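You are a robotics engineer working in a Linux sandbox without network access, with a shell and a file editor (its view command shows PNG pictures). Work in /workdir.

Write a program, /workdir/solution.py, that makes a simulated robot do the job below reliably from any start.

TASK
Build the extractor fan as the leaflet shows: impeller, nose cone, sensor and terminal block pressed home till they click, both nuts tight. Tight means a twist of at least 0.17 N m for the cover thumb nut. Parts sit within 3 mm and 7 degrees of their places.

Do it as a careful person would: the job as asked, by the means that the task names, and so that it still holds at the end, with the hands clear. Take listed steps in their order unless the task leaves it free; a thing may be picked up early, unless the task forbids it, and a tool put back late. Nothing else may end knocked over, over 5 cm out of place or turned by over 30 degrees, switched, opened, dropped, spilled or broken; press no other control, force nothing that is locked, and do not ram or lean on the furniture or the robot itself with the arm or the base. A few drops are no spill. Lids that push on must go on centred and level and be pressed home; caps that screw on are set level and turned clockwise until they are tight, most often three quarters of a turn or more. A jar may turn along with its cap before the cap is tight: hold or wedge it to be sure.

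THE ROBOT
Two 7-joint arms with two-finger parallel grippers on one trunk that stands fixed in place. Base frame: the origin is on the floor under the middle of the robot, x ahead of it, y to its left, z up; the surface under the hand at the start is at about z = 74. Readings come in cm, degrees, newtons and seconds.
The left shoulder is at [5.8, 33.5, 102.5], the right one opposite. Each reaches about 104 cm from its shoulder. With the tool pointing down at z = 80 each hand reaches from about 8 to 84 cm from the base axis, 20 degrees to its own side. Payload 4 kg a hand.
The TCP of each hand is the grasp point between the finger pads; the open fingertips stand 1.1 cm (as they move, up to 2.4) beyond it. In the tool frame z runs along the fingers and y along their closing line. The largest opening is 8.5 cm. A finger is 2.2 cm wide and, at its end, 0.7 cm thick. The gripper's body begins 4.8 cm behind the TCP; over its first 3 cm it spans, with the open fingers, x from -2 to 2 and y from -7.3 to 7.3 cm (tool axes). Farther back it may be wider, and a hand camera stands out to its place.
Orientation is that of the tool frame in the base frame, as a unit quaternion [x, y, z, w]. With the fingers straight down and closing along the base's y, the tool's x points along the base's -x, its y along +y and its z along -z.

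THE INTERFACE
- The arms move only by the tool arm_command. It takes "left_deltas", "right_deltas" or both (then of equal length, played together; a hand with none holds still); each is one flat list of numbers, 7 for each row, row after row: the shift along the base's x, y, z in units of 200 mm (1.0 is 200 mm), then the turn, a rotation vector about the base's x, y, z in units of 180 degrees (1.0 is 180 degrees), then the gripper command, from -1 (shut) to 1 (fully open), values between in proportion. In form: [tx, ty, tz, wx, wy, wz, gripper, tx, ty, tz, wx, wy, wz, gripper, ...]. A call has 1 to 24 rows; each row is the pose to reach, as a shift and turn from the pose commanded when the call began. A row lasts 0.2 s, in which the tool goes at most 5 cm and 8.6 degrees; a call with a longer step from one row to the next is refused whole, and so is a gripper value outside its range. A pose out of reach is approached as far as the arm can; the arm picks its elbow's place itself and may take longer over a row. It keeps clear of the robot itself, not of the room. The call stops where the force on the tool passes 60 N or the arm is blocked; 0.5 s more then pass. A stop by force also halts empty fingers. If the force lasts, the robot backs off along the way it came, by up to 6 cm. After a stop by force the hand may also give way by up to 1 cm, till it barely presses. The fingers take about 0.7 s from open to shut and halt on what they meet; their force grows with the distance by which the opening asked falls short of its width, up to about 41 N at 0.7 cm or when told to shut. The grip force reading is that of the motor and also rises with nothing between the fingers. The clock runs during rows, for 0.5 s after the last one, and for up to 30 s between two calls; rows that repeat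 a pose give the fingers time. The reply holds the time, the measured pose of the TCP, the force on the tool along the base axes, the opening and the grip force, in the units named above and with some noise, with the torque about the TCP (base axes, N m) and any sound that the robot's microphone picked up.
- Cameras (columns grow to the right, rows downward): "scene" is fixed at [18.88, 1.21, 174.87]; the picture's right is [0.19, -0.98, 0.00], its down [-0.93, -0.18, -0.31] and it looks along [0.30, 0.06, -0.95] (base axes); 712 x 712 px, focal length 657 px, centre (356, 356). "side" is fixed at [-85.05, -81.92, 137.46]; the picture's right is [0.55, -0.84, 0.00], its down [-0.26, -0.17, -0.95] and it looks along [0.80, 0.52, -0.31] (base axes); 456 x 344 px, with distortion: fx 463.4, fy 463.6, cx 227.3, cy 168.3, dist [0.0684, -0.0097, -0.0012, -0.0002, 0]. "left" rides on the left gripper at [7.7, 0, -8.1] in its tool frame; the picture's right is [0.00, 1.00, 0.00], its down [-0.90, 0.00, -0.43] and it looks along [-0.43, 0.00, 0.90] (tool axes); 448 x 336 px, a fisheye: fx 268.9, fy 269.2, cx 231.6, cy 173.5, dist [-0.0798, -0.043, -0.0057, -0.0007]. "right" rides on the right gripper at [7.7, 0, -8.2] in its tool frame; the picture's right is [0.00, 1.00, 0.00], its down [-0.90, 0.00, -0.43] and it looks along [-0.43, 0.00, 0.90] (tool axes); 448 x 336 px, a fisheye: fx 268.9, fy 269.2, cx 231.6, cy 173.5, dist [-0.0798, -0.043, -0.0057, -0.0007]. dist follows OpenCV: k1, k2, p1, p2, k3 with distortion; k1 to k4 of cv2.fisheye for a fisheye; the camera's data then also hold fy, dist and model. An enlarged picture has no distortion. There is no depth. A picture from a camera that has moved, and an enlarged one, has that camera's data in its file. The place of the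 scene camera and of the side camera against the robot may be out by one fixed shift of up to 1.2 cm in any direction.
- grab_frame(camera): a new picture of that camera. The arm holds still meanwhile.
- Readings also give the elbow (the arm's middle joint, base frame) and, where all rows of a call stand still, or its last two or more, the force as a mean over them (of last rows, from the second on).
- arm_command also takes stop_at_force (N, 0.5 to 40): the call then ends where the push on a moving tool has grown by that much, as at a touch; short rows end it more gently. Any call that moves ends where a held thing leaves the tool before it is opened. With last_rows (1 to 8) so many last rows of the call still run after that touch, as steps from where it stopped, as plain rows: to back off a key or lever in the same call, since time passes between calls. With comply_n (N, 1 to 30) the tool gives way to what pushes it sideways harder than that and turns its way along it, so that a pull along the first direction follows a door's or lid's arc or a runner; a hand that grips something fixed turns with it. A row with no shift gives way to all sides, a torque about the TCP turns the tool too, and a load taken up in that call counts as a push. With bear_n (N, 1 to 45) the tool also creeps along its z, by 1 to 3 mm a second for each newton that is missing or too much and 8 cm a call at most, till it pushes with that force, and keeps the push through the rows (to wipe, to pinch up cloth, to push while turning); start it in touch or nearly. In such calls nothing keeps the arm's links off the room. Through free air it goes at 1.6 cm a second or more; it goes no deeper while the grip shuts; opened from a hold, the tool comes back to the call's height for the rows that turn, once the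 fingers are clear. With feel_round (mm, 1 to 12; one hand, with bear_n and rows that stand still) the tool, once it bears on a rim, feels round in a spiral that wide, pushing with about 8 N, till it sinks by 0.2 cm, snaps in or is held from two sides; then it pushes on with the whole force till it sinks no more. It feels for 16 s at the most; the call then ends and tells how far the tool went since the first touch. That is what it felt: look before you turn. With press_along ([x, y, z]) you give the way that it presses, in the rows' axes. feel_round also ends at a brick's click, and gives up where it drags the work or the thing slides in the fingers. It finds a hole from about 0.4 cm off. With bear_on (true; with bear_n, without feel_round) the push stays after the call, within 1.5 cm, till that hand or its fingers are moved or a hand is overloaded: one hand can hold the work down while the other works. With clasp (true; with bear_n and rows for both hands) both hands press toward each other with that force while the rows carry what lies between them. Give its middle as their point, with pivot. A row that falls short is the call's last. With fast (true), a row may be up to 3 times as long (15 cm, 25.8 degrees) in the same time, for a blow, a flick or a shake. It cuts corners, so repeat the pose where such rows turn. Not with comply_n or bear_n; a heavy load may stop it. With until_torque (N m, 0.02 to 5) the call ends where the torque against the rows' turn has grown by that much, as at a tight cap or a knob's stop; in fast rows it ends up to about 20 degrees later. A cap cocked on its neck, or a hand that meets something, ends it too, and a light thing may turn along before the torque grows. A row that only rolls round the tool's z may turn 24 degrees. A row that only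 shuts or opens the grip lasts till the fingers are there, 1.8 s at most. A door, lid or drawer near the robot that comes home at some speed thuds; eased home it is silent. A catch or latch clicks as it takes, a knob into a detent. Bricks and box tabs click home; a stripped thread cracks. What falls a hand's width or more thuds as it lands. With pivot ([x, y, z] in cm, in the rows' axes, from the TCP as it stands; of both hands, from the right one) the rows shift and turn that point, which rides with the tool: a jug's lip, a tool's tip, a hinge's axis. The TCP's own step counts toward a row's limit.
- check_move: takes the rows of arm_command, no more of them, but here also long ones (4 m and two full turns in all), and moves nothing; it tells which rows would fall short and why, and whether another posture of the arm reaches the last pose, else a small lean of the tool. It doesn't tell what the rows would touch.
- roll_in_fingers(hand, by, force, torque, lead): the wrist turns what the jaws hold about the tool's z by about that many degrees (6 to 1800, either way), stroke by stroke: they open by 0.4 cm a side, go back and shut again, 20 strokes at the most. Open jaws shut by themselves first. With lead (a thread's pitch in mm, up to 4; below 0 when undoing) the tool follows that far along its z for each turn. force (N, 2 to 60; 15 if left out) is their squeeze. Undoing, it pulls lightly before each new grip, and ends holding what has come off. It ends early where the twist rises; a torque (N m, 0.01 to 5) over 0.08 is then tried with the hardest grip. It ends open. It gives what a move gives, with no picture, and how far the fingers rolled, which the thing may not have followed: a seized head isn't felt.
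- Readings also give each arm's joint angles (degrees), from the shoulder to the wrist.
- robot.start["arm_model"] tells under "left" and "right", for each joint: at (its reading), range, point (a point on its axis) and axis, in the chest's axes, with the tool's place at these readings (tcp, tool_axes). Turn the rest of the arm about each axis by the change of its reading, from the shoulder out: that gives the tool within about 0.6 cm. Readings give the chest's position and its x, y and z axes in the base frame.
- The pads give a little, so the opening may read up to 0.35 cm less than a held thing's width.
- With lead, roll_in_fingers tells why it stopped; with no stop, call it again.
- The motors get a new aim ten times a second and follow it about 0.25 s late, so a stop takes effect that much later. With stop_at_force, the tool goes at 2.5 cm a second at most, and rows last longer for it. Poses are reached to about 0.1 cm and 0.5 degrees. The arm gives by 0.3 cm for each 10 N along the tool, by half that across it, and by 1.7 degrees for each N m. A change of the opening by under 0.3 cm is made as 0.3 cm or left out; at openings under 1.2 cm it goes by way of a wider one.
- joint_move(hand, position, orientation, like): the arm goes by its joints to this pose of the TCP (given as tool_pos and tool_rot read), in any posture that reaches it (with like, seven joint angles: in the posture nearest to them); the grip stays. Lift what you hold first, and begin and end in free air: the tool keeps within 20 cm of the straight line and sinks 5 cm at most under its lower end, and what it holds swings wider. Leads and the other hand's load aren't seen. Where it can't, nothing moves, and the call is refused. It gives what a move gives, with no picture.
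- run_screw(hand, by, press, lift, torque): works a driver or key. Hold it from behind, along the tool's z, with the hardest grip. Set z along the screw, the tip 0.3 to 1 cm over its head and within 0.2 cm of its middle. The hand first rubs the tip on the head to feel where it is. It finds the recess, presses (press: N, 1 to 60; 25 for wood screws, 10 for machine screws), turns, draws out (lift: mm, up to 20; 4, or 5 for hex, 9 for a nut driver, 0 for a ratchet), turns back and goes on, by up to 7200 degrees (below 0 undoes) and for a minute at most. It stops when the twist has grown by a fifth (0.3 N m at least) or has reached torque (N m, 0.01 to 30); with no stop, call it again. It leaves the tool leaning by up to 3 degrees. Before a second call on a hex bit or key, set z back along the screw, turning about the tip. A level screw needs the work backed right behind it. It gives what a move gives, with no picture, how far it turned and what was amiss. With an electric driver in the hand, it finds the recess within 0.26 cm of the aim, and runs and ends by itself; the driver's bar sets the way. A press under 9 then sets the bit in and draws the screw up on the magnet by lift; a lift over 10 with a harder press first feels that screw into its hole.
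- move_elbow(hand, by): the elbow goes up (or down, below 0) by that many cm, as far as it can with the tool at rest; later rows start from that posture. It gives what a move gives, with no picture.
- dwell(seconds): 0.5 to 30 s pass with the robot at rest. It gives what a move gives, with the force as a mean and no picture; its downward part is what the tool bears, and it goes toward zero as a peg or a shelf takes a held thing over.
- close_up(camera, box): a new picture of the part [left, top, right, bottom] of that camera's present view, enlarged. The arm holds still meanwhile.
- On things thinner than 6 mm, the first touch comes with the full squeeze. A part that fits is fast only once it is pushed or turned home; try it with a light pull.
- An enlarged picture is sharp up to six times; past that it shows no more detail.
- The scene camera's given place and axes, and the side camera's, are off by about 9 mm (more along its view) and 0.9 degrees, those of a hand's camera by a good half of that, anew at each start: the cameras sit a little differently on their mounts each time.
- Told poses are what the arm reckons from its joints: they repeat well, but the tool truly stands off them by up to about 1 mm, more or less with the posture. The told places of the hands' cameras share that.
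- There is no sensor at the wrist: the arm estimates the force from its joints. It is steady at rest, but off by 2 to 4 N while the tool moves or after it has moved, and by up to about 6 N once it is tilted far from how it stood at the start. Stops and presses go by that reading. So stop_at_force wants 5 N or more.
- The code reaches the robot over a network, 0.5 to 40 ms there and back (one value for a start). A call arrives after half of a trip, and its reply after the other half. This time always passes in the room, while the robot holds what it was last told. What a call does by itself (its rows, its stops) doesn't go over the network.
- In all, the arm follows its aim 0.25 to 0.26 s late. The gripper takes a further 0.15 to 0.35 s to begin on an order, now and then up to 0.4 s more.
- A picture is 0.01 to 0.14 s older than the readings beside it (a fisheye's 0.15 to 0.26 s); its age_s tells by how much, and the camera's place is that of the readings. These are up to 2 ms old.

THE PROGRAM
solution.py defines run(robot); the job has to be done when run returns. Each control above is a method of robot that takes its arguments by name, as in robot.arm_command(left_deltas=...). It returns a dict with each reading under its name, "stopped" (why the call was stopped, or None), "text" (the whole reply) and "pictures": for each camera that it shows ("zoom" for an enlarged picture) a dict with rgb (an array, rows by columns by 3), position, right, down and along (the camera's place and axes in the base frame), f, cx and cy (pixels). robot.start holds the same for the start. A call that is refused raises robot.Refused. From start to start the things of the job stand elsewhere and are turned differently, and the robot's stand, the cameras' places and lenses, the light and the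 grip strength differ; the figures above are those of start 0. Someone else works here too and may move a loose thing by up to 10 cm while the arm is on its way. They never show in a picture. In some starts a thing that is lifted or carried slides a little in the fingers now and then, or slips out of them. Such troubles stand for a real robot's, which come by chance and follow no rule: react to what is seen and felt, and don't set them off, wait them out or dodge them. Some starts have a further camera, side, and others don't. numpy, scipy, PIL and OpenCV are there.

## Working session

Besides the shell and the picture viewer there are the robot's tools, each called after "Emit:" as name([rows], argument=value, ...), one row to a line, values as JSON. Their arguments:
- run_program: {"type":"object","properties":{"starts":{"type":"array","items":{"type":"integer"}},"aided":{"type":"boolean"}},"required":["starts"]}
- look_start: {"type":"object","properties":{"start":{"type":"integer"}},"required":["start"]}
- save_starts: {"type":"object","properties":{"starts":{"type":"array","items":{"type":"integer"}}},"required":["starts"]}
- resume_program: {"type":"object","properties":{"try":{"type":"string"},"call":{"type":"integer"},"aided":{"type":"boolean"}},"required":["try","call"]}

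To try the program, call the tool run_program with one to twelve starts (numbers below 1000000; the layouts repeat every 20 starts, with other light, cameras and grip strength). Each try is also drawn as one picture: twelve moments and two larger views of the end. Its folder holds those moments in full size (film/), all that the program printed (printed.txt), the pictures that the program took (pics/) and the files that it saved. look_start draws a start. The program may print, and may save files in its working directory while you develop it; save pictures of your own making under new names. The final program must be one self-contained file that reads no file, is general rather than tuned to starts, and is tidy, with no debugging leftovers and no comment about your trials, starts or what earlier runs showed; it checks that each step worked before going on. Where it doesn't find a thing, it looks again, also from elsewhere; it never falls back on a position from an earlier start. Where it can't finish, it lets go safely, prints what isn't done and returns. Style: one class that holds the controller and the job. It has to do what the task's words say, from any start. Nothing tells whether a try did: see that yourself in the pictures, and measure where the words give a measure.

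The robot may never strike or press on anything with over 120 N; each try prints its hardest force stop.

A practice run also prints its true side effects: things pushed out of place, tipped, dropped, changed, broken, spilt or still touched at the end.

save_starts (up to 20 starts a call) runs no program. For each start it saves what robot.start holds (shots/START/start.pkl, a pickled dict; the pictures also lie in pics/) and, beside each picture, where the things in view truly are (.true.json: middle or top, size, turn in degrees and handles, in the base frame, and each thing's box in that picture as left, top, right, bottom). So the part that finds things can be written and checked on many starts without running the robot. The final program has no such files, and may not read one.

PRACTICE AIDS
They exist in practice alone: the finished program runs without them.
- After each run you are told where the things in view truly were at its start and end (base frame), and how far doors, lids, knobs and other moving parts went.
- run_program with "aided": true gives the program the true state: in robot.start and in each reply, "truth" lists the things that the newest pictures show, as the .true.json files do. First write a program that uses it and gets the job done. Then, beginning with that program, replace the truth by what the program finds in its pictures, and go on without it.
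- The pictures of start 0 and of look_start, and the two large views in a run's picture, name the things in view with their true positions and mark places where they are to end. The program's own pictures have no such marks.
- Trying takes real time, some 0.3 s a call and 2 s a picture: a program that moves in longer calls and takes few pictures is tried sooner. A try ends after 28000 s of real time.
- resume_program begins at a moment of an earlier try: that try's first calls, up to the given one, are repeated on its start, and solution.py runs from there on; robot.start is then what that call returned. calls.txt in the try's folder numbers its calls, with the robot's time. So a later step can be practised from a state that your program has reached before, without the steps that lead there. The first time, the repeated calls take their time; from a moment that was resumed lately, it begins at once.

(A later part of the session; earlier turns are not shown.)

```bash
cd /workdir && sed -n 480,900p dev/core.py
```

```text
        along = way * (way @ offset) / max(way @ way, 1e-9)
        if reply['stopped']:
            on_line = norm(offset - along) < .2 and norm(twist) < 1
            self.aim[hand] = shift(*along) @ start if on_line else reached
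        elif norm(self.read(hand, 'ft_force')) > 9:
            self.aim[hand] = start
        else:
            trust = 1 if norm(offset) > .35 else .25
            self.aim[hand] = frame(start[:3, 3] + trust * offset, trust * twist) @ frame(-start[:3, 3]) @ start
        return reply

    def move(self, hand, goal, step=3., **options):
        return self.follow(hand, self.path(hand, self.aim[hand], goal, step), **options)

    def grip(self, hand, opening):
        self.asked[hand] = float(np.clip(opening, 0, 8.5))
        self.follow(hand, [self.aim[hand]])
        return float(self.read(hand, 'opening'))

    def clearance(self, points, ignore=()):
        """The least distance from points to the things that are known, up to 3 cm."""
        least = 3.
        for name, pose in self.where.items():
            if name not in ignore:
                model = SHAPES[name]
                local = carry(inv(pose), points)
                local = local[norm(local - (0, 0, model.height / 2)) < model.radius + 3]
                if len(local):
                    least = min(least, distance(local, model.bulk))
        return least

    def travel(self, hand, goal, opening=None):
        """Goes to a pose by the lowest way that keeps the hand and its load clear."""
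        if opening is not None:
            self.asked[hand] = float(np.clip(opening, 0, 8.5))
        points = np.vstack([wire(gripper(w)) for w in (self.read(hand, 'opening'), self.asked[hand])])
        if self.held[hand]:
            points = np.vstack([points, hull(self.held[hand].name, self.held[hand].pose)])
        for other in self.busy - {hand}:
            self.busy = set()
            self.park(other)
        self.busy = {hand}
        start = self.aim[hand]
        for height in np.arange(min(start[2, 3], goal[2, 3]), self.table + 36, 1.5):
            above = [shift(z=max(height - pose[2, 3], 0)) @ pose for pose in (start, goal)]
            swept = (carry(pose, points) for pose in [above[0]] + self.path(hand, *above, step=1.5))
            if all(p[:, 2].min() > self.table + HEADROOM and self.clearance(p) > 1.2 for p in swept):
                break
        poses = []
        for a, b in zip([start] + above, above + [goal]):
            if not np.allclose(a, b):
                poses += self.path(hand, a, b, 2 if self.held[hand] else 3)
        reply = self.follow(hand, poses or [goal])
        reached = self.pose(hand)
        if reply['stopped'] or norm(reached[:3, 3] - goal[:3, 3]) > 1 or norm(turn_between(reached, goal)) > 4:
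            raise Mishap(f'the {hand} hand did not get where it was sent')

    def park(self, hand):
        self.travel(hand, pointing_down((38, 42 * SIDE[hand], self.table + 32)), 8.5)
        self.busy.discard(hand)

    def back_off(self, hand, opening, height=3.):
        """Lets go and rises."""
        self.held[hand] = None
        self.grip(hand, opening)
        self.move(hand, shift(z=height) @ self.aim[hand], 1.5)

    # ------------------------------------------------------------ seeing

    def picture(self, hand, point, size):
        """An enlarged picture, about `size` cm wide, of the place round a point."""
        if not self.still:
            self.call('dwell', seconds=.5)
        lens = self.lens[hand]
        local = carry(inv(self.pose(hand) @ self.mount[hand]), point)
        square = local[:2] + size / 2 * np.array([[-1, -1], [1, -1], [1, 1], [-1, 1]])
        matrix = np.array([[lens['f'], 0, lens['cx']], [0, lens['fy'], lens['cy']], [0, 0, 1]])
        u, v = cv2.fisheye.distortPoints(square[None] / local[2], matrix, np.array(lens['dist']))[0].T
        rows, columns = lens['rgb'].shape[:2]
        left, top = np.clip([max(u[0], u[3]), max(v[0], v[1])], 0, [columns - 40, rows - 40])
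        right, bottom = np.clip([min(u[1], u[2]), min(v[2], v[3])], [left + 40, top + 40], [columns, rows])
        reply = self.call('close_up', camera=hand, box=[int(left), int(top), int(right), int(bottom)])
        shot = reply['pictures']['zoom']
        camera = shift(*shot['position'])
        camera[:3, :3] = Rotation.from_matrix(np.c_[shot['right'], shot['down'], shot['along']]).as_matrix()
        tool = camera @ inv(MOUNT)
        self.bias[hand] = np.eye(4)
        told = self.pose(hand)
        self.bias[hand] = frame(tool[:3, 3] - told[:3, 3], turn_between(told, tool))
        image = cv2.GaussianBlur(10 * np.sqrt(shot['rgb'].astype(np.float32) + 4), (0, 0), .8)
        return Record(hand=hand, tool=tool, rgb=shot['rgb'], image=image, f=shot['f'],
                      centre=np.array([shot['cx'], shot['cy']]) - .5, opening=self.read(hand, 'opening'),
                      noise=float(np.median(norm(np.diff(image, axis=1)))) / np.sqrt(3))

    def camera(self, view):
        return view.tool @ self.mount[view.hand]

    def project(self, view, points):
        local = carry(inv(self.camera(view)), points)
        return local[:, :2] / np.maximum(local[:, 2:], 1e-3) * view.f + view.centre, local[:, 2]

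    def sample(self, image, pixels):
        pixels = pixels.astype(np.float32)
        return cv2.remap(image, pixels[..., 0], pixels[..., 1], cv2.INTER_LINEAR,
                         borderMode=cv2.BORDER_REPLICATE)

    def screened(self, eye, points, name):
        """Which points another known thing hides from an eye."""
        return np.any([hidden(carry(inv(pose), points), carry(inv(pose), eye), SHAPES[other].bulk, .06)
                       for other, pose in self.where.items() if other != name] + [np.zeros(len(points))], axis=0)

    def in_sight(self, view, points, name):
        """Which points lie in the picture, behind neither the hand, its load nor another known thing."""
        eye = self.camera(view)[:3, 3]
        pixels, depth = self.project(view, points)
        seen = (depth > 1) & (pixels > 5).all(1) & (pixels < np.array(view.image.shape[1::-1]) - 6).all(1)
        screens = [(view.tool, gripper(view.opening)[:7], .05)]
        load = self.held[view.hand]
        if load and load.name != name:
            screens.append((view.tool @ load.pose, SHAPES[load.name].bulk, -.1))
        for pose, solids, slack in screens:
            seen &= ~hidden(carry(inv(pose), points), carry(inv(pose), eye), solids, slack)
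        return seen & ~self.screened(eye, points, name)

    def match(self, view, name, pose, window):
        """Pairs a thing's edge samples with the picture's edges up to `window` cm beside them."""
        edges = outline(SHAPES[name], carry(inv(pose), self.camera(view)[:3, 3]))
        edges = edges[self.in_sight(view, carry(pose, edges[:, :3]), name)]
        pixels, depth = self.project(view, carry(pose, edges[:, :3]))
        along, bright = (self.project(view, carry(pose, edges[:, :3] + .01 * edges[:, i:i + 3]))[0] - pixels
                         for i in (3, 6))
        if len(edges) == 0:
            return Record(view=view, points=np.zeros((0, 3)), planes=np.zeros((0, 3)),
                          weights=np.zeros(0), offsets=np.zeros(0), sought=0, pixel=1.)
        along /= norm(along)[:, None] + 1e-9
        across = along[:, ::-1] * (-1, 1)
        pixel = np.median(depth) / view.f
        reach = max(3, int(window / pixel) + 2)
        steps = np.arange(-reach - 1, reach + 2)
        line = pixels[:, None] + steps[:, None] * across[:, None]
        profile = sum(self.sample(view.image, line + k * along[:, None]) for k in range(-2, 3)) / 5
        slope = (profile[:, 2:] - profile[:, :-2]) / 2
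        strength = norm(slope) / np.sqrt(3)
        strength[slope.sum(2) * (bright * across).sum(1)[:, None] < 0] = 0
        before, here, after = strength[:, :-2], strength[:, 1:-1], strength[:, 2:]
        steps = steps[2:-2]
        peaks = (here >= before) & (here > after) & (here > max(.6, 1.5 * view.noise))
        merit = peaks * np.sqrt(here) * np.exp(-(steps / reach) ** 2)
        found = np.nonzero(merit.max(1) > 0)[0]
        best = merit.argmax(1)[found]
        before, here, after = before[found, best], here[found, best], after[found, best]
        offsets = steps[best] + .5 * (before - after) / np.minimum(before - 2 * here + after, -1e-6)
        across = across[found]
        spots = (pixels[found] + offsets[:, None] * across - view.centre) / view.f
        planes = np.c_[across, -(across * spots).sum(1)]
        return Record(view=view, points=edges[found, :3], planes=planes / norm(planes)[:, None],
                      weights=np.minimum(here / 4, 1), offsets=offsets * pixel,
                      sought=len(edges), pixel=pixel)

    def adjust(self, matches, pose, guess, spread, window, axes, calibrate=False):
        """Least squares of the matches for a pose near `guess`, and for the camera's mount if asked."""
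        hand = matches[0].view.hand
        stiffness = 1 / np.r_[spread, (1, 1, 1, 2, 2, 2) if calibrate else [1e-6] * 6] ** 2
        for _ in range(6):
            astray = inv(MOUNT) @ self.mount[hand]
            prior = np.r_[axes.T @ (pose[:3, 3] - guess[:3, 3]), axes.T @ turn_between(guess, pose),
                          calibrate * astray[:3, 3], calibrate * turn_between(np.eye(4), astray)]
            normal, gradient = np.diag(stiffness), stiffness * prior
            for match in matches:
                camera = self.camera(match.view)
                points = carry(pose, match.points)
                local, planes = carry(inv(camera), points), match.planes @ camera[:3, :3].T
                errors = (local * match.planes).sum(1)
                slopes = np.hstack([planes @ axes, np.radians(np.cross(points - pose[:3, 3], planes) @ axes),
                                    -match.planes, np.radians(np.cross(match.planes, local))])
                scale = max(window / 4, match.pixel / 2)
                weights = match.weights / (scale ** 2 + errors ** 2) * min(1, 30 / max(len(errors), 1))
                normal += slopes.T @ (weights[:, None] * slopes)
                gradient += slopes.T @ (weights * errors)
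            change = -np.linalg.solve(normal, gradient)
            position = pose[:3, 3] + axes @ change[:3]
            pose = turn(*axes @ change[3:6]) @ pose
            pose[:3, 3] = position
            if calibrate:
                self.mount[hand] = self.mount[hand] @ frame(change[6:9], change[9:])
        return pose

    def fit(self, views, name, guess, spread=RESTING, window=.3, axes=np.eye(3), calibrate=False):
        """Refines a pose; also returns the share of the visible edges that the pictures bear out."""
        pose = guess
        for width in np.geomspace(window, .05, 5):
            matches = [self.match(view, name, pose, width) for view in views]
            pose = self.adjust(matches, pose, guess, spread, width, axes, calibrate)
        matches = [self.match(view, name, pose, .1) for view in views]
        close = sum((np.abs(m.offsets) < max(.04, m.pixel)).sum() for m in matches)
        return pose, close / max(sum(m.sought for m in matches), 20)

    def tint(self, hand, rgb, hue):
        """How well each pixel shows a hue, from 0 to 1."""
        hsv = cv2.cvtColor((rgb / self.white[hand]).astype(np.float32), cv2.COLOR_RGB2HSV)
        width = 12 if hue < 90 else 35
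        return (np.clip(2 - np.abs(wrap(hsv[..., 0] - hue)) / width * 1.5, 0, 1)
                * np.clip((hsv[..., 1] - .25) / .25, 0, 1))

    def top_view(self, view, hue, corner, count, grain):
        """Edge directions and colour of a picture, laid out on a level grid from a corner."""
        camera = self.camera(view)
        lens = np.array([[view.f, 0, view.centre[0]], [0, view.f, view.centre[1]], [0, 0, 1]])
        warp = lens @ camera[:3, :3].T @ np.c_[[grain, 0, 0], [0, grain, 0], corner - camera[:3, 3]]
        blur = max(.3, .4 * grain * view.f / (camera[2, 3] - corner[2]))

        def flatten(image):
            return cv2.warpPerspective(cv2.GaussianBlur(image, (0, 0), blur), warp, (count, count),
                                       flags=cv2.INTER_LINEAR | cv2.WARP_INVERSE_MAP)

        valid = cv2.erode(flatten(np.ones(view.image.shape[:2], np.float32)), np.ones((5, 5))) > .99
        image = flatten(view.image)
        dx, dy = (cv2.Sobel(image, cv2.CV_32F, i, 1 - i, scale=1 / 8) * valid[..., None] for i in (1, 0))
        xx, yy, xy = (cv2.GaussianBlur(p.mean(2), (0, 0), .8) for p in (dx * dx, dy * dy, dx * dy))
        power = xx + yy + 1 + 4 * (np.median((xx + yy)[valid]) if valid.any() else 0)
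        colour = 0 * xx if hue is None else self.tint(view.hand, flatten(view.rgb.astype(np.float32)), hue)
        return np.dstack([(xx - yy) / power, 2 * xy / power, colour]).astype(np.float32)

    def template(self, model, pose, eye, origin, margin):
        """What top_view shows of a shape at a pose, `margin` pixels each way from an origin."""
        edges = outline(model, carry(inv(pose), eye))
        rays = [carry(pose, points) - eye for points in (edges[:, :3], edges[:, :3] + .01 * edges[:, 3:6])]
        spots, ahead = (((eye + ray * (origin[2] - eye[2]) / ray[:, 2:]) - origin)[:, :2] for ray in rays)
        angles = 2 * np.arctan2(*(ahead - spots).T[::-1])
        cells = np.clip(np.round(spots / model.grain).astype(np.int32) + margin, 0, 2 * margin)
        result = np.zeros((2 * margin + 1, 2 * margin + 1, 3), np.float32)
        np.add.at(result, (cells[:, 1], cells[:, 0]), -np.c_[np.cos(angles), np.sin(angles), 0 * angles] / len(cells))
        if model.hue is not None:
            inside = cv2.fillConvexPoly(np.zeros(result.shape[:2], np.float32), cv2.convexHull(cells), 1)
            around = cv2.dilate(inside, np.ones((9, 9))) - cv2.dilate(inside, np.ones((3, 3)))
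            result[..., 2] = inside / inside.sum() - around / max(around.sum(), 1)
        return result

    def scan(self, view, name, rest, centre, reach, count=1, fine=False):
        """The best (score, pose) pairs for a thing that lies in a rest pose within reach of a point."""
        model = SHAPES[name]
        eye, grain = self.camera(view)[:3, 3], model.grain
        core = middle(name, rest)
        rest = shift(*-core) @ rest
        margin = int(1.4 * model.radius / grain) + 6
        tiles = int(np.ceil(reach / (45 * grain)))
        tile = 2 * int(reach / tiles / grain) + 1
        corner = np.r_[centre[:2] - (tiles * tile // 2 + margin) * grain, centre[2] + core[2]]
        features = self.top_view(view, model.hue, corner, tiles * tile + 2 * margin, grain)
        period = model.period if rest[2, 2] > .9 else 360
        yaws = np.arange(0, period or 1, np.degrees((2 if fine else 6) * grain / model.radius))
        scores = np.zeros((len(yaws), tiles * tile, tiles * tile), np.float32)
        for i in range(0, tiles * tile, tile):
            for j in range(0, tiles * tile, tile):
                patch = features[i:i + tile + 2 * margin, j:j + tile + 2 * margin]
                origin = corner + grain * np.array([j + margin + tile // 2, i + margin + tile // 2, 0])
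                if patch[margin:-margin, margin:-margin].any():
                    for k, yaw in enumerate(yaws):
                        template = self.template(model, shift(*origin) @ turn(z=yaw) @ rest, eye, origin, margin)
                        scores[k, i:i + tile, j:j + tile] = cv2.matchTemplate(patch, template, cv2.TM_CCORR)
        best, found = scores.max(0), []
        for _ in range(count):
            _, score, _, (j, i) = cv2.minMaxLoc(best)
            spot = corner + grain * np.array([j + margin, i + margin, 0])
            if fine:
                found.append((score, shift(*spot) @ turn(z=yaws[scores[:, i, j].argmax()]) @ rest))
            else:
                found += self.scan(view, name, shift(*core) @ rest, np.r_[spot[:2], centre[2]], 8 * grain, fine=True)
            cv2.circle(best, (j, i), 15, -1, -1)
        return sorted(found, key=first, reverse=True)

    def marks(self, view, name, pose):
        """The share of a part's top face that is not of its body's colour; None if out of sight."""
        model = SHAPES[name]
        half = model.solids[0].outer * np.ones(2)
        grid = np.meshgrid(np.linspace(-.3, .3, 7) * half[0], np.linspace(-.8, .8, 60) * half[1], model.height)
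        points = carry(pose, np.stack(grid, -1).reshape(-1, 3))
        toward = self.camera(view)[:3, 3] - points.mean(0)
        seen = self.in_sight(view, points, name)
        if pose[:3, 2] @ toward / norm(toward) < .25 or seen.mean() < .6:
            return None
        rgb = self.sample(cv2.GaussianBlur(view.rgb, (0, 0), 1.2), self.project(view, points[seen])[0][None])[0]
        rgb = rgb / self.white[view.hand]
        redness = (rgb[:, 0] - rgb[:, 2]) / (rgb.sum(1) + 30)
        return float(np.mean(redness < max(.55 * np.percentile(redness, 85), .08)))

    def overview(self, hand, centre):
        """A wide picture of a place on the table from high above it, or as nearly so as the arm reaches."""
        tool = pointing_down((0, 0, 0), 0, 14)
        tool[:3, 3] = np.r_[centre[:2], self.table + 43] - carry(tool, MOUNT[:3, 3])
        while self.strain(hand, tool) > .9:
            tool[:2, 3] += .1 * ((42, 25 * SIDE[hand]) - tool[:2, 3])
        self.travel(hand, tool, 8.5)
        return self.picture(hand, np.r_[centre[:2], self.table], 44)

    def look(self, hand, name, centre, bearing):
        """A picture of a part from close by, as nearly from a bearing as room and reach allow."""
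        radius, options = SHAPES[name].radius, []
        for aside, askew, rise in product((0, -30, 30), (0, -35, 35, -70, 70), (0, 4, 8)):
            eye = carry(shift(*centre) @ turn(z=bearing + aside), (11, 0, max(15.5, 2.2 * radius) + rise))
            tool = pointing_down((0, 0, 0), bearing + aside + askew)
            tool[:3, 3] = eye - carry(tool, MOUNT[:3, 3])
            further = abs(aside) / 30 + abs(askew) / 100 + rise / 8 + self.screened(eye, centre[None], name)[0] * 3
            options.append((further + self.cost(hand, tool, 8.5, []), tool))
        cost, tool = min(options, key=first)
        if cost >= 10:
            raise Mishap(f'the {name} is out of reach')
        self.travel(hand, tool, 8.5)
        return self.picture(hand, centre, 2 * radius + 3.5)

    # ------------------------------------------------------------ finding

    def floor(self, point):
        """The height of what a loose part lies on at a point."""
        supports = [('parts tray', (11.1, 14.1), TRAY_FLOOR), ('cover tray', (11.1, 14.1), TRAY_FLOOR),
                    ('plate', (8.5, 8.5), 7.3 if 'cover' in self.seated else .5)]
        for name, half, height in supports:
            if name in self.where and (np.abs(carry(inv(self.where[name]), point)[:2]) < half).all():
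                return self.table + height
        return self.table

    def landmark(self):
        """What shows where the plate is, and its pose on the plate."""
        return ('cover', self.seated['cover']) if 'cover' in self.seated else ('plate', np.eye(4))

    def note_plate(self, plate):
        self.where['plate'] = plate
        self.where.update({name: plate @ place for name, place in self.seated.items()})

    def find_plate(self, hand):
        """Finds the plate from high above; returns the picture."""
        name, seat = self.landmark()
        known = self.where.get('plate', shift(50, 2, self.table))
        for offset in ((0, 0), (0, 18), (0, -18), (15, 0), (-15, 0)):
            centre = np.r_[known[:2, 3] + offset, self.table]
            view = self.overview(hand, centre)
            score, pose = self.scan(view, name, seat, centre, 20, 2)[0]
            if score > .45:
                pose = self.fit([view], name, pose, RESTING if hand in self.table_for else FREE, .6)[0] @ inv(seat)
                backwards = name == 'cover' and pose[:, 0] @ known[:, 0] < 0
                self.note_plate(pose @ turn(z=180 * backwards))
                return view
        raise Mishap('the back plate was not found')

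    def calibrate(self, hand):
        """Finds the true mount of a hand's camera from views of the plate all round."""
        self.mount[hand] = MOUNT
        view = self.find_plate(hand)
        plate = self.where['plate']
        matches = [self.match(view, 'plate', plate, .1)]
        for offset, heading, lean, sway in (((0, 0, 24), 0, 0, 0), ((-3, 0, 15), 0, 25, 0),
                                            ((0, 0, 13), 80, 0, 0), ((0, 5, 16), 0, 0, -15),
                                            ((0, 0, 13), 0, 0, 0), ((0, -5, 16), 0, 0, 15),
                                            ((0, 0, 13), -80, 0, 0)):
            tools = (pointing_down(plate[:3, 3] + offset, k * heading, k * lean) @ turn(x=k * sway)
                     for k in (1, .7, .4, 0))
            tool = next((tool for tool in tools if self.strain(hand, tool) < .9), None)
            if tool is None:
                continue
            self.travel(hand, tool)
            view = self.picture(hand, plate[:3, 3] + (0, 0, 2), 22)
            seen = self.scan(view, 'plate', np.eye(4), plate[:3, 3], 2.5, fine=True)[0][1]
            seen, share = self.fit([view], 'plate', seen, FREE, .6)
            if share > .35:
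                matches.append(self.match(view, 'plate', seen, .1))
                plate = self.adjust(matches, plate, plate, (2, 2, 2, .2, .2, 10), .3, np.eye(3), True)
        views = [match.view for match in matches]
        plate, share = self.fit(views, 'plate', level(plate, plate[2, 3]), (2, 2, 2, .02, .02, 10), .2,
                                calibrate=True)
        if share < .6 or len(views) < 5:
            raise Mishap(f'the views of the {hand} camera do not agree')
        self.note_plate(plate)
        self.table = self.table_for[hand] = plate[2, 3]
        pixels, _ = self.project(views[1], carry(plate, circle(4.74, 4.13)[:, :3]))
        white = np.median(self.sample(views[1].rgb, pixels[None])[0], axis=0)
        self.white[hand] = white / white.mean()

    def find_tray(self, hand):
        """The pose of the tray on a hand's side of the plate, and a picture of it."""
        for ahead, aside in ((3, 27), (3, 40), (15, 27), (-9, 27)):
            centre = self.where['plate'][:3, 3] + (ahead, SIDE[hand] * aside, 0)
            view = self.overview(hand, centre)
            score, pose = self.scan(view, 'parts tray', np.eye(4), centre, 12, 2)[0]
            if score > .7:
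                return self.fit([view], 'parts tray', pose)[0], view
        raise Mishap(f'the tray on the {hand} was not found')

    def sightings(self, view, name, centre, reach, ways):
        """(score, pose) of the places that look like a part lying in one of some ways, the best first."""
        centre = np.r_[centre[:2], self.floor(centre)]
        fixtures, found = [other for other in self.where if other not in STEPS], []
        for score, pose in (pair for rest in ways for pair in self.scan(view, name, rest, centre, reach, 3)):
            point = middle(name, pose)
            floor = self.floor(point)
            taken = self.clearance([np.r_[point[:2], floor + .7]], fixtures) < .3
            found.append((score * (.4 if taken else 1), grounded(name, pose, floor)))
        return sorted(found, key=first, reverse=True)

    def take_stock(self, tray, pose, view):
        """Notes where a tray and its parts lie; a larger part claims its place before a smaller one."""
        self.where[tray] = pose
        angle = max((0, 90, 180, 270), key=lambda angle: (pose @ turn(z=angle))[0, 0])
        self.where['behind ' + tray] = pose @ turn(z=angle) @ shift(x=18 if angle % 180 else 15) @ turn(y=27)
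        names = [name for name in STEPS if STEPS[name].tray == tray and name not in self.seated]
        for name in names:
            self.where.pop(name, None)
        for name in sorted(names, key=lambda name: -SHAPES[name].radius):
            score, seen = self.sightings(view, name, pose[:3, 3], 20, rests(name)[:1])[0]
            if score > (.55 if SHAPES[name].hue is None else .7):
                self.where[name] = self.fit([view], name, seen, window=.4)[0]
        if 'timer board' in self.where:
            self.where.setdefault('holder', self.where['timer board'])

    def search(self, hand, name):
        """Looks for a part wherever and however it may lie, first round where it was last."""
        home, plate = self.where[STEPS[name].tray][:3, 3], self.where['plate'][:3, 3]
        tried = []
        for centre in (self.last_seen, home, plate, home + (0, 22 * SIDE[hand], 0), home - (16, 0, 0),
                       plate - (18, 0, 0), plate + (18, 0, 0), home + (16, 0, 0), 2 * plate - home):
            view = self.overview(hand, centre)
            points = [middle(name, pose) for score, pose in self.sightings(view, name, centre, 16, rests(name))
```

```bash
cd /workdir && sed -n 900,1400p dev/core.py
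```

```text
            points = [middle(name, pose) for score, pose in self.sightings(view, name, centre, 16, rests(name))
                      if score > (.35 if SHAPES[name].hue is None else .55)]
            limit = len(tried) + 3
            for point in points:
                if len(tried) < limit and all(norm((point - other)[:2]) > 1.5 for other in tried):
                    tried.append(point)
                    if self.examine(hand, name, point):
                        return
        raise Mishap(f'the {name} was not found')

    def examine(self, hand, name, centre):
        """Looks at a place from two sides and notes how the part lies there; false if it is not there."""
        bearing, floor = azimuth(centre - self.shoulder(hand)), self.floor(centre)
        try:
            views = [self.look(hand, name, centre, bearing + side) for side in (45, -45)]
        except Mishap:
            return False
        among_parts = norm((centre - self.where['plate'][:3, 3])[:2]) < 10
        fits = []
        for rest, lift in product(rests(name), (0, 1, 2, 3, 4) if among_parts else (0, 1)):
            seen = self.scan(views[1], name, rest, np.r_[centre[:2], floor + lift], 2.5, fine=True)[0][1]
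            for guess in (seen,) if abs(rest[2, 2]) > .5 else (seen, turned(name, seen, (0, 0, 180))):
                fits.append(self.fit(views, name, guess, TUMBLED, .6))
        fits.sort(key=second, reverse=True)
        for (guess, _), way in product(fits[:3], range(0, 360, 60)):
            fits.append(self.fit(views, name, turned(name, guess, carry(turn(z=way), (20, 0, 0))), TUMBLED, .6))
        pose, share = max((pair for pair in fits if hull(name, pair[0])[:, 2].min() > self.table - .4),
                          key=second, default=(None, 0))
        if share < .55:
            return False
        resting, resting_share = self.fit(views, name, settled(name, pose, self.floor(middle(name, pose))))
        self.where[name] = resting if resting_share > share - .08 else pose
        return True

    def inspect(self, hand, name):
        """Measures a loose part from close by; returns how far it is from where it was thought to be."""
        known = self.where[name]
        centre = middle(name, known)
        view = self.picture(hand, centre, 2 * SHAPES[name].radius + 3.5)
        seen = self.scan(view, name, shift(z=-centre[2]) @ known, centre, 1.5, fine=True)[0][1]
        away = norm(middle(name, seen) - centre)
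        pose, share = max((self.fit([view], name, guess, window=.4) for guess in ((known, seen) if away > .3 else (known,))),
                          key=second)
        if share < .45:
            raise Mishap(f'the {name} is not where it was')
        self.where[name] = pose
        return norm(middle(name, pose) - centre)

    def check_plate(self, hand, point, size):
        """Measures the plate afresh round a point."""
        name, seat = self.landmark()
        view = self.picture(hand, point, size)
        pose, share = self.fit([view], name, level(self.where['plate'], self.table_for[hand]) @ seat,
                               (.5, .5, .02, .05, .05, 2), .4)
        if share < .45:
            raise Mishap('the back plate is not where it was')
        self.note_plate(pose @ inv(seat))

    def check_load(self, hand):
        """Measures how the part sits in the fingers, where it may have slid."""
        load = self.held[hand]
        name = load.name
        view = self.picture(hand, middle(name, self.pose(hand) @ load.pose), 2 * SHAPES[name].radius + 2)
        known, axes = view.tool @ load.pose, view.tool[:3, :3]
        pose, share = self.fit([view], name, known, (.3, .05, .01, .3, .3, 2), .3, axes)
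        if norm(middle(name, pose) - middle(name, known)) > .1 or share < .45:
            pose, share = self.fit([view], name, known, (.1, .05, .5, .5, 5, 2), .8, axes)
        if share < .4:
            raise Mishap(f'the {name} sits askew in the fingers')
        load.pose = inv(view.tool) @ pose

    def find_top(self, hand, name):
        """Looks at the faces that may be a part's top till it sees the marks; what is left is the hidden one."""
        known = self.where[name]
        poses = [turned(name, known, angle * known[:3, 0])
                 for angle in ((0, 180, 90, 270) if name == 'terminal block' else (0, 180))]
        unseen = [pose for pose in poses if pose[2, 2] < -.35]
        for pose in (pose for pose in poses if pose[2, 2] >= -.35):
            centre = middle(name, pose)
            view = self.look(hand, name, centre, azimuth(centre - self.shoulder(hand) if pose[2, 2] > .9
                                                         else pose[:, 2]))
            pose, share = self.fit([view], name, pose, window=.4)
            if share < .45:
                raise Mishap(f'the {name} is not where it was')
            marks = self.marks(view, name, pose)
            if marks is None:
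                unseen.append(pose)
            elif marks > .12:
                unseen = [pose]
                break
        if not unseen:
            raise Mishap(f'the top of the {name} was not found')
        self.where[name] = unseen[0]

    # ------------------------------------------------------------ planning

    def cost(self, hand, tool, opening, ignore):
        """Under 1 for a pose with room round the hand and an easy posture; 10 and more if not possible."""
        strain = self.strain(hand, tool)
        if strain >= 1:
            return 20 + strain
        points = carry(tool, wire(gripper(opening)))
        lowest = points[points[:, 2].argmin()]
        room = self.clearance(points, ignore) if lowest[2] > self.floor(lowest) else -1
        return (10 - room if room < .05 else .3 / room) + 2 * strain ** 2

    def placing(self, hand, name, grip, width):
        """(cost, twin) of the best way to seat a part that lies in the hand at the pose `grip`."""
        seat = self.where['plate'] @ STEPS[name].seat
        return min(((self.cost(hand, seat @ twin @ inv(grip), width + .7, [name, 'motor', 'impeller']), twin)
                    for twin in twins(name)), key=first)

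    def off_floor(self, tool, width):
        """A grasp, raised a little where its fingertips would meet the floor."""
        tips = carry(tool, [(x, y, fingertip(width)) for x in (-1.1, 1.1) for y in (-width / 2 - .7, width / 2 + .7)])
        return shift(z=np.clip(max(self.floor(tip) + .1 - tip[2] for tip in tips), 0, .85)) @ tool

    def seating_grasps(self, hand, name, pose):
        """(tool pose, width, further cost) of the grasps from which a part can go straight to its seat."""
        grasps = []
        leans = (0, -12, 12, -24, 24) if pose[2, 2] > .75 else (-30, -45, 45, 60)
        for (heading, width, height), lean in product(STEPS[name].grips, leans):
            tip = pointing_down((0, 0, height + 1.1 * np.sin(np.radians(min(abs(lean), 24)))), heading, lean)
            tool = tip @ shift(z=-fingertip(width))
            further = min(abs(lean) / 12, 2) + self.placing(hand, name, inv(tool), width)[0]
            grasps += [(self.off_floor(pose @ twin @ tool, width), width, further) for twin in twins(name)]
        return grasps

    def turning_grasps(self, hand, name, pose):
        """Grasps from which a lean of 60 degrees stands a part up, or lays it down if it is upside down."""
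        length, grasps = SHAPES[name].height, []
        waist = max(.44 * length, 1.1)
        spins = range(0, 360, 90) if SHAPES[name].period == 180 else azimuth(-pose[2]) + np.arange(0, 360, 15)
        for spin in spins:
            depth, half, _ = hull(name, turn(z=-spin)).max(0)
            if pose[2, 2] > -.3:
                tip = pointing_down((min(depth - .7, .5), 0, waist), 0, 60)
            else:
                tip = pointing_down((min(depth - 1.1, .3), 0, min(length - .7, waist + .5)), 0, 150)
            tool = pose @ turn(z=spin) @ tip @ shift(z=-fingertip(2 * half))
            if tool[2, 2] < -.45:
                grasps.append((self.off_floor(tool, 2 * half), 2 * half, 5 * abs(tool[2, 1])))
        return grasps

    def flat_grasps(self, hand, name, pose):
        """Grasps of a lying part from straight above, across it or lengthwise."""
        centre, grasps = middle(name, pose), []
        points = hull(name, pose)
        for heading in azimuth(pose[:, 2]) + np.arange(0, 360, 90):
            width = np.ptp(carry(turn(z=-heading), points)[:, 1])
            for height, aside in product((.1, .45) if name != 'timer board' else (.1,), (0, -.45, .45)):
                tip = pointing_down(np.r_[centre[:2], points[:, 2].min() + height], heading) @ shift(x=aside)
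                grasps.append((self.off_floor(tip @ shift(z=-fingertip(width)), width), width, abs(aside)))
        return grasps

    def choose(self, hand, name, grasps, pose):
        """The best grasp of a part at a pose, with the opening at which to come in."""
        best = Record(cost=np.inf)
        for tool, width, further in sorted(grasps(hand, name, pose), key=lambda grasp: grasp[2]):
            further += norm(turn_between(self.pose(hand), tool)) / 900
            for gap in (1.4, .7, .3):
                if further + .3 / gap < best.cost:
                    cost = further + .3 / gap + self.cost(hand, tool, width + gap, [name])
                    if cost < best.cost:
                        best = Record(tool=tool, width=width, opening=width + gap, cost=cost)
        return best

    def free_spots(self, hand, lean):
        """(cost, tool pose) of the ways to set the load down on a clear part of its tray."""
        load, options = self.held[hand], []
        for x, y in product(np.linspace(-7, 7, 5), np.linspace(-10, 10, 6)):
            spot = carry(self.where[STEPS[load.name].tray], (x, y, 1.))
            if self.clearance(spot + circle(SHAPES[load.name].radius, 0)[:, :3]) < 1.3:
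                continue
            for heading in range(-150, 151, 30):
                tool = pointing_down((0, 0, 0), heading, lean)
                tool[:3, 3] = (*(spot - middle(load.name, tool @ load.pose))[:2],
                               self.table + TRAY_FLOOR - hull(load.name, tool @ load.pose)[:, 2].min())
                cost = self.cost(hand, shift(z=.1) @ tool, load.width + 1.4, [])
                if cost < 10:
                    options.append((cost, tool))
        if not options:
            raise Mishap(f'no room to set the {load.name} down')
        return options

    # ------------------------------------------------------------ handling

    def pick(self, hand, name, grasps):
        """Takes a part, after a last look at it from just above."""
        for _ in range(4):
            planned = self.where[name]
            grasp = self.choose(hand, name, grasps, planned)
            if grasp.cost >= 10:
                raise Mishap(f'no way to take the {name}')
            rise = hull(name, planned)[:, 2].max() + 1.5 - carry(grasp.tool, wire(gripper(grasp.width)))[:, 2].min()
            back = shift(z=rise / grasp.tool[2, 2])
            self.travel(hand, grasp.tool @ back, grasp.opening)
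            if self.inspect(hand, name) < .4:
                break
        else:
            raise Mishap(f'the {name} does not stay put')
        lying = self.where.pop(name)
        tool = shift(*middle(name, lying) - middle(name, planned)) @ grasp.tool
        if SHAPES[name].period == 180 or lying[2, 2] < .9:
            tool = lying @ inv(planned) @ grasp.tool
        self.move(hand, tool @ back)
        self.move(hand, tool, .5, stop_at_force=10)
        if norm(self.pose(hand)[:3, 3] - tool[:3, 3]) > .3:
            raise Mishap(f'the fingers met something at the {name}')
        if abs(self.grip(hand, 0) - grasp.width + .1) > .35:
            raise Mishap(f'the fingers missed the {name}')
        view = self.picture(hand, middle(name, lying), 2 * SHAPES[name].radius + 2)
        grip = inv(view.tool) @ lying
        grip[1, 3] -= middle(name, grip)[1]
        lying, _ = self.fit([view], name, view.tool @ grip, (.2, .2, .01, .1, .1, 3))
        self.held[hand] = Record(name=name, pose=inv(view.tool) @ lying, width=grasp.width, origin=view.tool)
        self.move(hand, shift(z=2) @ self.aim[hand], 1.)

    def put(self, hand, tool):
        """Sets the load down."""
        load = self.held[hand]
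        self.travel(hand, shift(z=1.5) @ tool)
        self.move(hand, shift(z=-.3) @ tool, .2, stop_at_force=6)
        self.last_seen = middle(load.name, tool @ load.pose)
        self.where[load.name] = settled(load.name, tool @ load.pose, self.floor(self.last_seen))
        self.back_off(hand, load.width + 1.4)

    def present(self, hand, name):
        """Turns a part on its tray till it can be taken for its seat; the board can't stand, so it stays lying."""
        shifted = False
        for _ in range(6):
            if STEPS[name].marked:
                self.find_top(hand, name)
            pose = self.where[name]
            if pose[2, 2] > .75:
                return
            grasps, limit = (self.seating_grasps, 6) if name == 'timer board' else (self.turning_grasps, 3)
            shifted = (not shifted and abs(pose[2, 2]) < .5 and self.choose(hand, name, grasps, pose).cost > limit
                       and self.choose(hand, name, self.flat_grasps, pose).cost < 10)
            if shifted:
                self.pick(hand, name, self.flat_grasps)
                grip = self.held[hand].pose
                self.put(hand, min(self.free_spots(hand, 0), key=lambda spot: spot[0] + self.choose(
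                    hand, name, grasps, settled(name, spot[1] @ grip, self.table + TRAY_FLOOR)).cost)[1])
            elif name == 'timer board':
                return
            else:
                self.pick(hand, name, grasps)
                self.put(hand, min(self.free_spots(hand, 60), key=first)[1])
        raise Mishap(f'the {name} does not stand up')

    def press(self, hand, name, forces):
        """Presses straight down in stages, till the part clicks, and eases off again."""
        lowest = self.pose(hand)[2, 3] - STEPS[name].depth
        for force in forces:
            if 'snap' in self.heard or self.pose(hand)[2, 3] < lowest:
                break
            way = (self.read(hand, 'ft_force') - (0, 0, force)) / STIFFNESS
            self.move(hand, shift(*np.clip(way, -1, 1)) @ self.aim[hand], .2)
        if 'snap' in self.heard:
            self.clicked.add(name)
        self.move(hand, self.pose(hand), .5)

    def insert(self, hand):
        """Lowers the load into its seat, pushes it down and lets go."""
        load = self.held[hand]
        name, job = load.name, STEPS[load.name]
        place = job.seat @ self.placing(hand, name, load.pose, load.width)[1]
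        hover = 9.3 if name == 'cover' else max(job.depth + 1.3, HEADROOM + .2 - job.seat[2, 3])
        aside, size = (6, 20) if name == 'cover' else (0, 12)

        def goal(height):
            return shift(z=height) @ self.where['plate'] @ place @ inv(load.pose)

        def gap():
            return self.pose(hand)[2, 3] - goal(0)[2, 3]

        for nudge in ((0, 0), (0, 0), (.15, 0), (-.15, 0), (0, .15), (0, -.15)):
            self.travel(hand, shift(*-aside * goal(0)[:2, 0]) @ goal(hover))
            self.check_load(hand)
            self.check_plate(hand, (self.where['plate'] @ place)[:3, 3] + (0, 0, .5), size)
            nudge = shift(*nudge)
            self.move(hand, goal(hover) @ nudge)
            self.heard.clear()
            if not self.move(hand, goal(job.depth + .3) @ nudge, .5, stop_at_force=8)['stopped']:
                self.move(hand, goal(-.3) @ nudge, .2, stop_at_force=8)
            if gap() < job.depth - .22:
                break
        else:
            raise Mishap(f'the {name} does not go into its seat')
        if job.clicks or gap() > .12 and SHAPES[name] is not NUT:
            self.press(hand, name, (14, 22, 30) if job.clicks else (10, 18))
        self.seated[name] = place
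        self.note_plate(self.where['plate'])
        self.last_seen = middle(name, self.where[name])
        self.back_off(hand, load.width + .7)

    def standing_proud(self, hand, name):
        """How high over its seat a part sits, from a picture."""
        known = self.where[name]
        view = self.picture(hand, middle(name, known), 2 * SHAPES[name].radius + 2.5)
        pose, share = max((self.fit([view], name, shift(z=height) @ known, (.02, .02, .5, 1, 1, 5), .4)
                           for height in (0, .6)), key=second)
        if share < .45:
            del self.seated[name]
            raise Mishap(f'the {name} is not in its seat')
        return pose[2, 3] - known[2, 3]

    def press_home(self, hand, name):
        """Presses on a seated part with shut fingers till it has clicked or lies down in its seat."""
        clicks = STEPS[name].clicks
        for attempt in range(3):
            if name in self.clicked:
                return
            proud = self.standing_proud(hand, name) > .22
            if attempt == 2 or not (clicks or proud):
                break
            top = carry(self.where[name], (0, 0, SHAPES[name].height + fingertip(0)))
            tool = min((pointing_down(top, heading) for heading in range(-180, 180, 15)), key=lambda tool:
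                       self.cost(hand, tool, 0, [name]) + norm(turn_between(self.pose(hand), tool)) / 300)
            self.travel(hand, shift(z=1.5) @ tool, 0)
            self.move(hand, shift(z=-.4) @ tool, .2, stop_at_force=6)
            self.press(hand, name, (14, 22, 30, 38) + (46, 53) * clicks)
            self.move(hand, shift(z=2.5) @ tool, 1.)
            self.grip(hand, 8.5)
        if proud:
            del self.seated[name]
            raise Mishap(f'the {name} does not go home')

    def screw_on(self, name):
        """Runs a nut down its stud till it sits on the cover, then tightens it."""
        def grip(height, heading=0.):
            return pointing_down(carry(self.where[name], (0, 0, 1.1 + fingertip(2.5) + height)), heading)

        hand = min(SIDE, key=lambda hand: self.strain(hand, grip(0)) + .15 * (hand not in self.busy))
        heading, resists, gap = 40 - 25 * SIDE[hand], False, .6
        for _ in range(12):
            self.travel(hand, grip(gap + 3, heading), 3.9)
            self.check_plate(hand, self.where[name][:3, 3], 13)
            gap = self.standing_proud(hand, name)
            down = resists and gap < .15
            self.move(hand, grip(gap + 3, heading))
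            self.move(hand, grip(gap, heading), .5, stop_at_force=8)
            by, force, torque = (60, 40, TIGHT) if down else (900, 20, .08)
            reply = self.call('roll_in_fingers', hand=hand, by=by, force=force, torque=torque,
                              lead=10 * THREAD_PITCH)
            self.aim[hand] = self.pose(hand)
            self.back_off(hand, 3.9)
            self.aim[hand] = self.pose(hand)
            resists = down or 'twist' in str(reply['stopped'])
            if down and 'twist' in str(reply['stopped']):
                return
        raise Mishap(f'the {name} does not get tight')

    # ------------------------------------------------------------ the job

    def prepare(self):
        """Calibrates each hand on the empty plate and takes stock of the tray on its side."""
        trays = {}
        for hand in ('right', 'left'):
            self.calibrate(hand)
            trays[hand] = self.find_tray(hand)
        hands = sorted(trays, key=lambda hand: self.scan(
            trays[hand][1], 'impeller', shift(z=TRAY_FLOOR), trays[hand][0][:3, 3], 14)[0][0])
        for hand, tray in zip(hands, ('cover tray', 'parts tray')):
            self.worker[tray] = hand
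            self.take_stock(tray, *trays[hand])

    def install(self, name):
        """One attempt at a step of the leaflet, from wherever the part now is."""
        job = STEPS[name]
        hand = self.worker[job.tray]
        if name not in self.where:
            self.search(hand, name)
            place = inv(self.where['plate']) @ self.where[name]
            if norm((place - job.seat)[:2, 3]) < .25 and (place - job.seat)[2, 3] < .8 * job.depth and place[2, 2] > .99:
                self.seated[name] = job.seat @ min(twins(name), key=lambda twin: norm(turn_between(job.seat @ twin, place)))
        if name not in self.seated:
            self.last_seen = middle(name, self.where[name])
            self.present(hand, name)
            self.pick(hand, name, self.seating_grasps)
            self.insert(hand)
        if SHAPES[name] is NUT:
            self.screw_on(name)
        else:
            self.press_home(hand, name)

    def let_go(self):
        """Puts back what a hand holds, or opens it and lifts it clear."""
        for hand in self.busy.copy():
            self.aim[hand] = self.pose(hand)
            if self.held[hand]:
                self.put(hand, self.held[hand].origin)
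            else:
                self.back_off(hand, max(self.read(hand, 'opening') + 1, 3), 4)

    def look_again(self, name):
        """After a mishap anything may have moved."""
        tray = STEPS[name].tray
        self.find_plate(self.worker[tray])
        self.take_stock(tray, *self.find_tray(self.worker[tray]))
        if name not in self.clicked:
            self.seated.pop(name, None)
            self.where.pop(name, None)

    def persist(self, task, recovery=lambda: None, attempts=6):
        for attempt in range(attempts):
            try:
                if attempt:
                    self.let_go()
                    recovery()
                return task()
            except Mishap as mishap:
                print(f'Trouble: {mishap}.')
        raise Mishap('giving up')

    def build(self):
        try:
            self.persist(self.prepare, attempts=3)
            for name in list(STEPS)[len(self.finished):]:
                self.last_seen = self.where[STEPS[name].tray][:3, 3]
                self.persist(lambda: self.install(name), lambda: self.look_again(name))
                self.finished.append(name)
        except Mishap:
            with suppress(Mishap):
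                self.let_go()
        for hand in self.busy.copy():
            with suppress(Mishap):
                self.park(hand)
        left_over = [name for name in STEPS if name not in self.finished]
        left_over += [f'click of the {name}' for name in self.finished if STEPS[name].clicks and name not in self.clicked]
        print('Not done: ' + ', '.join(left_over) if left_over else 'The fan is built.')


def run(robot):
    FanBuilder(robot).build()
```

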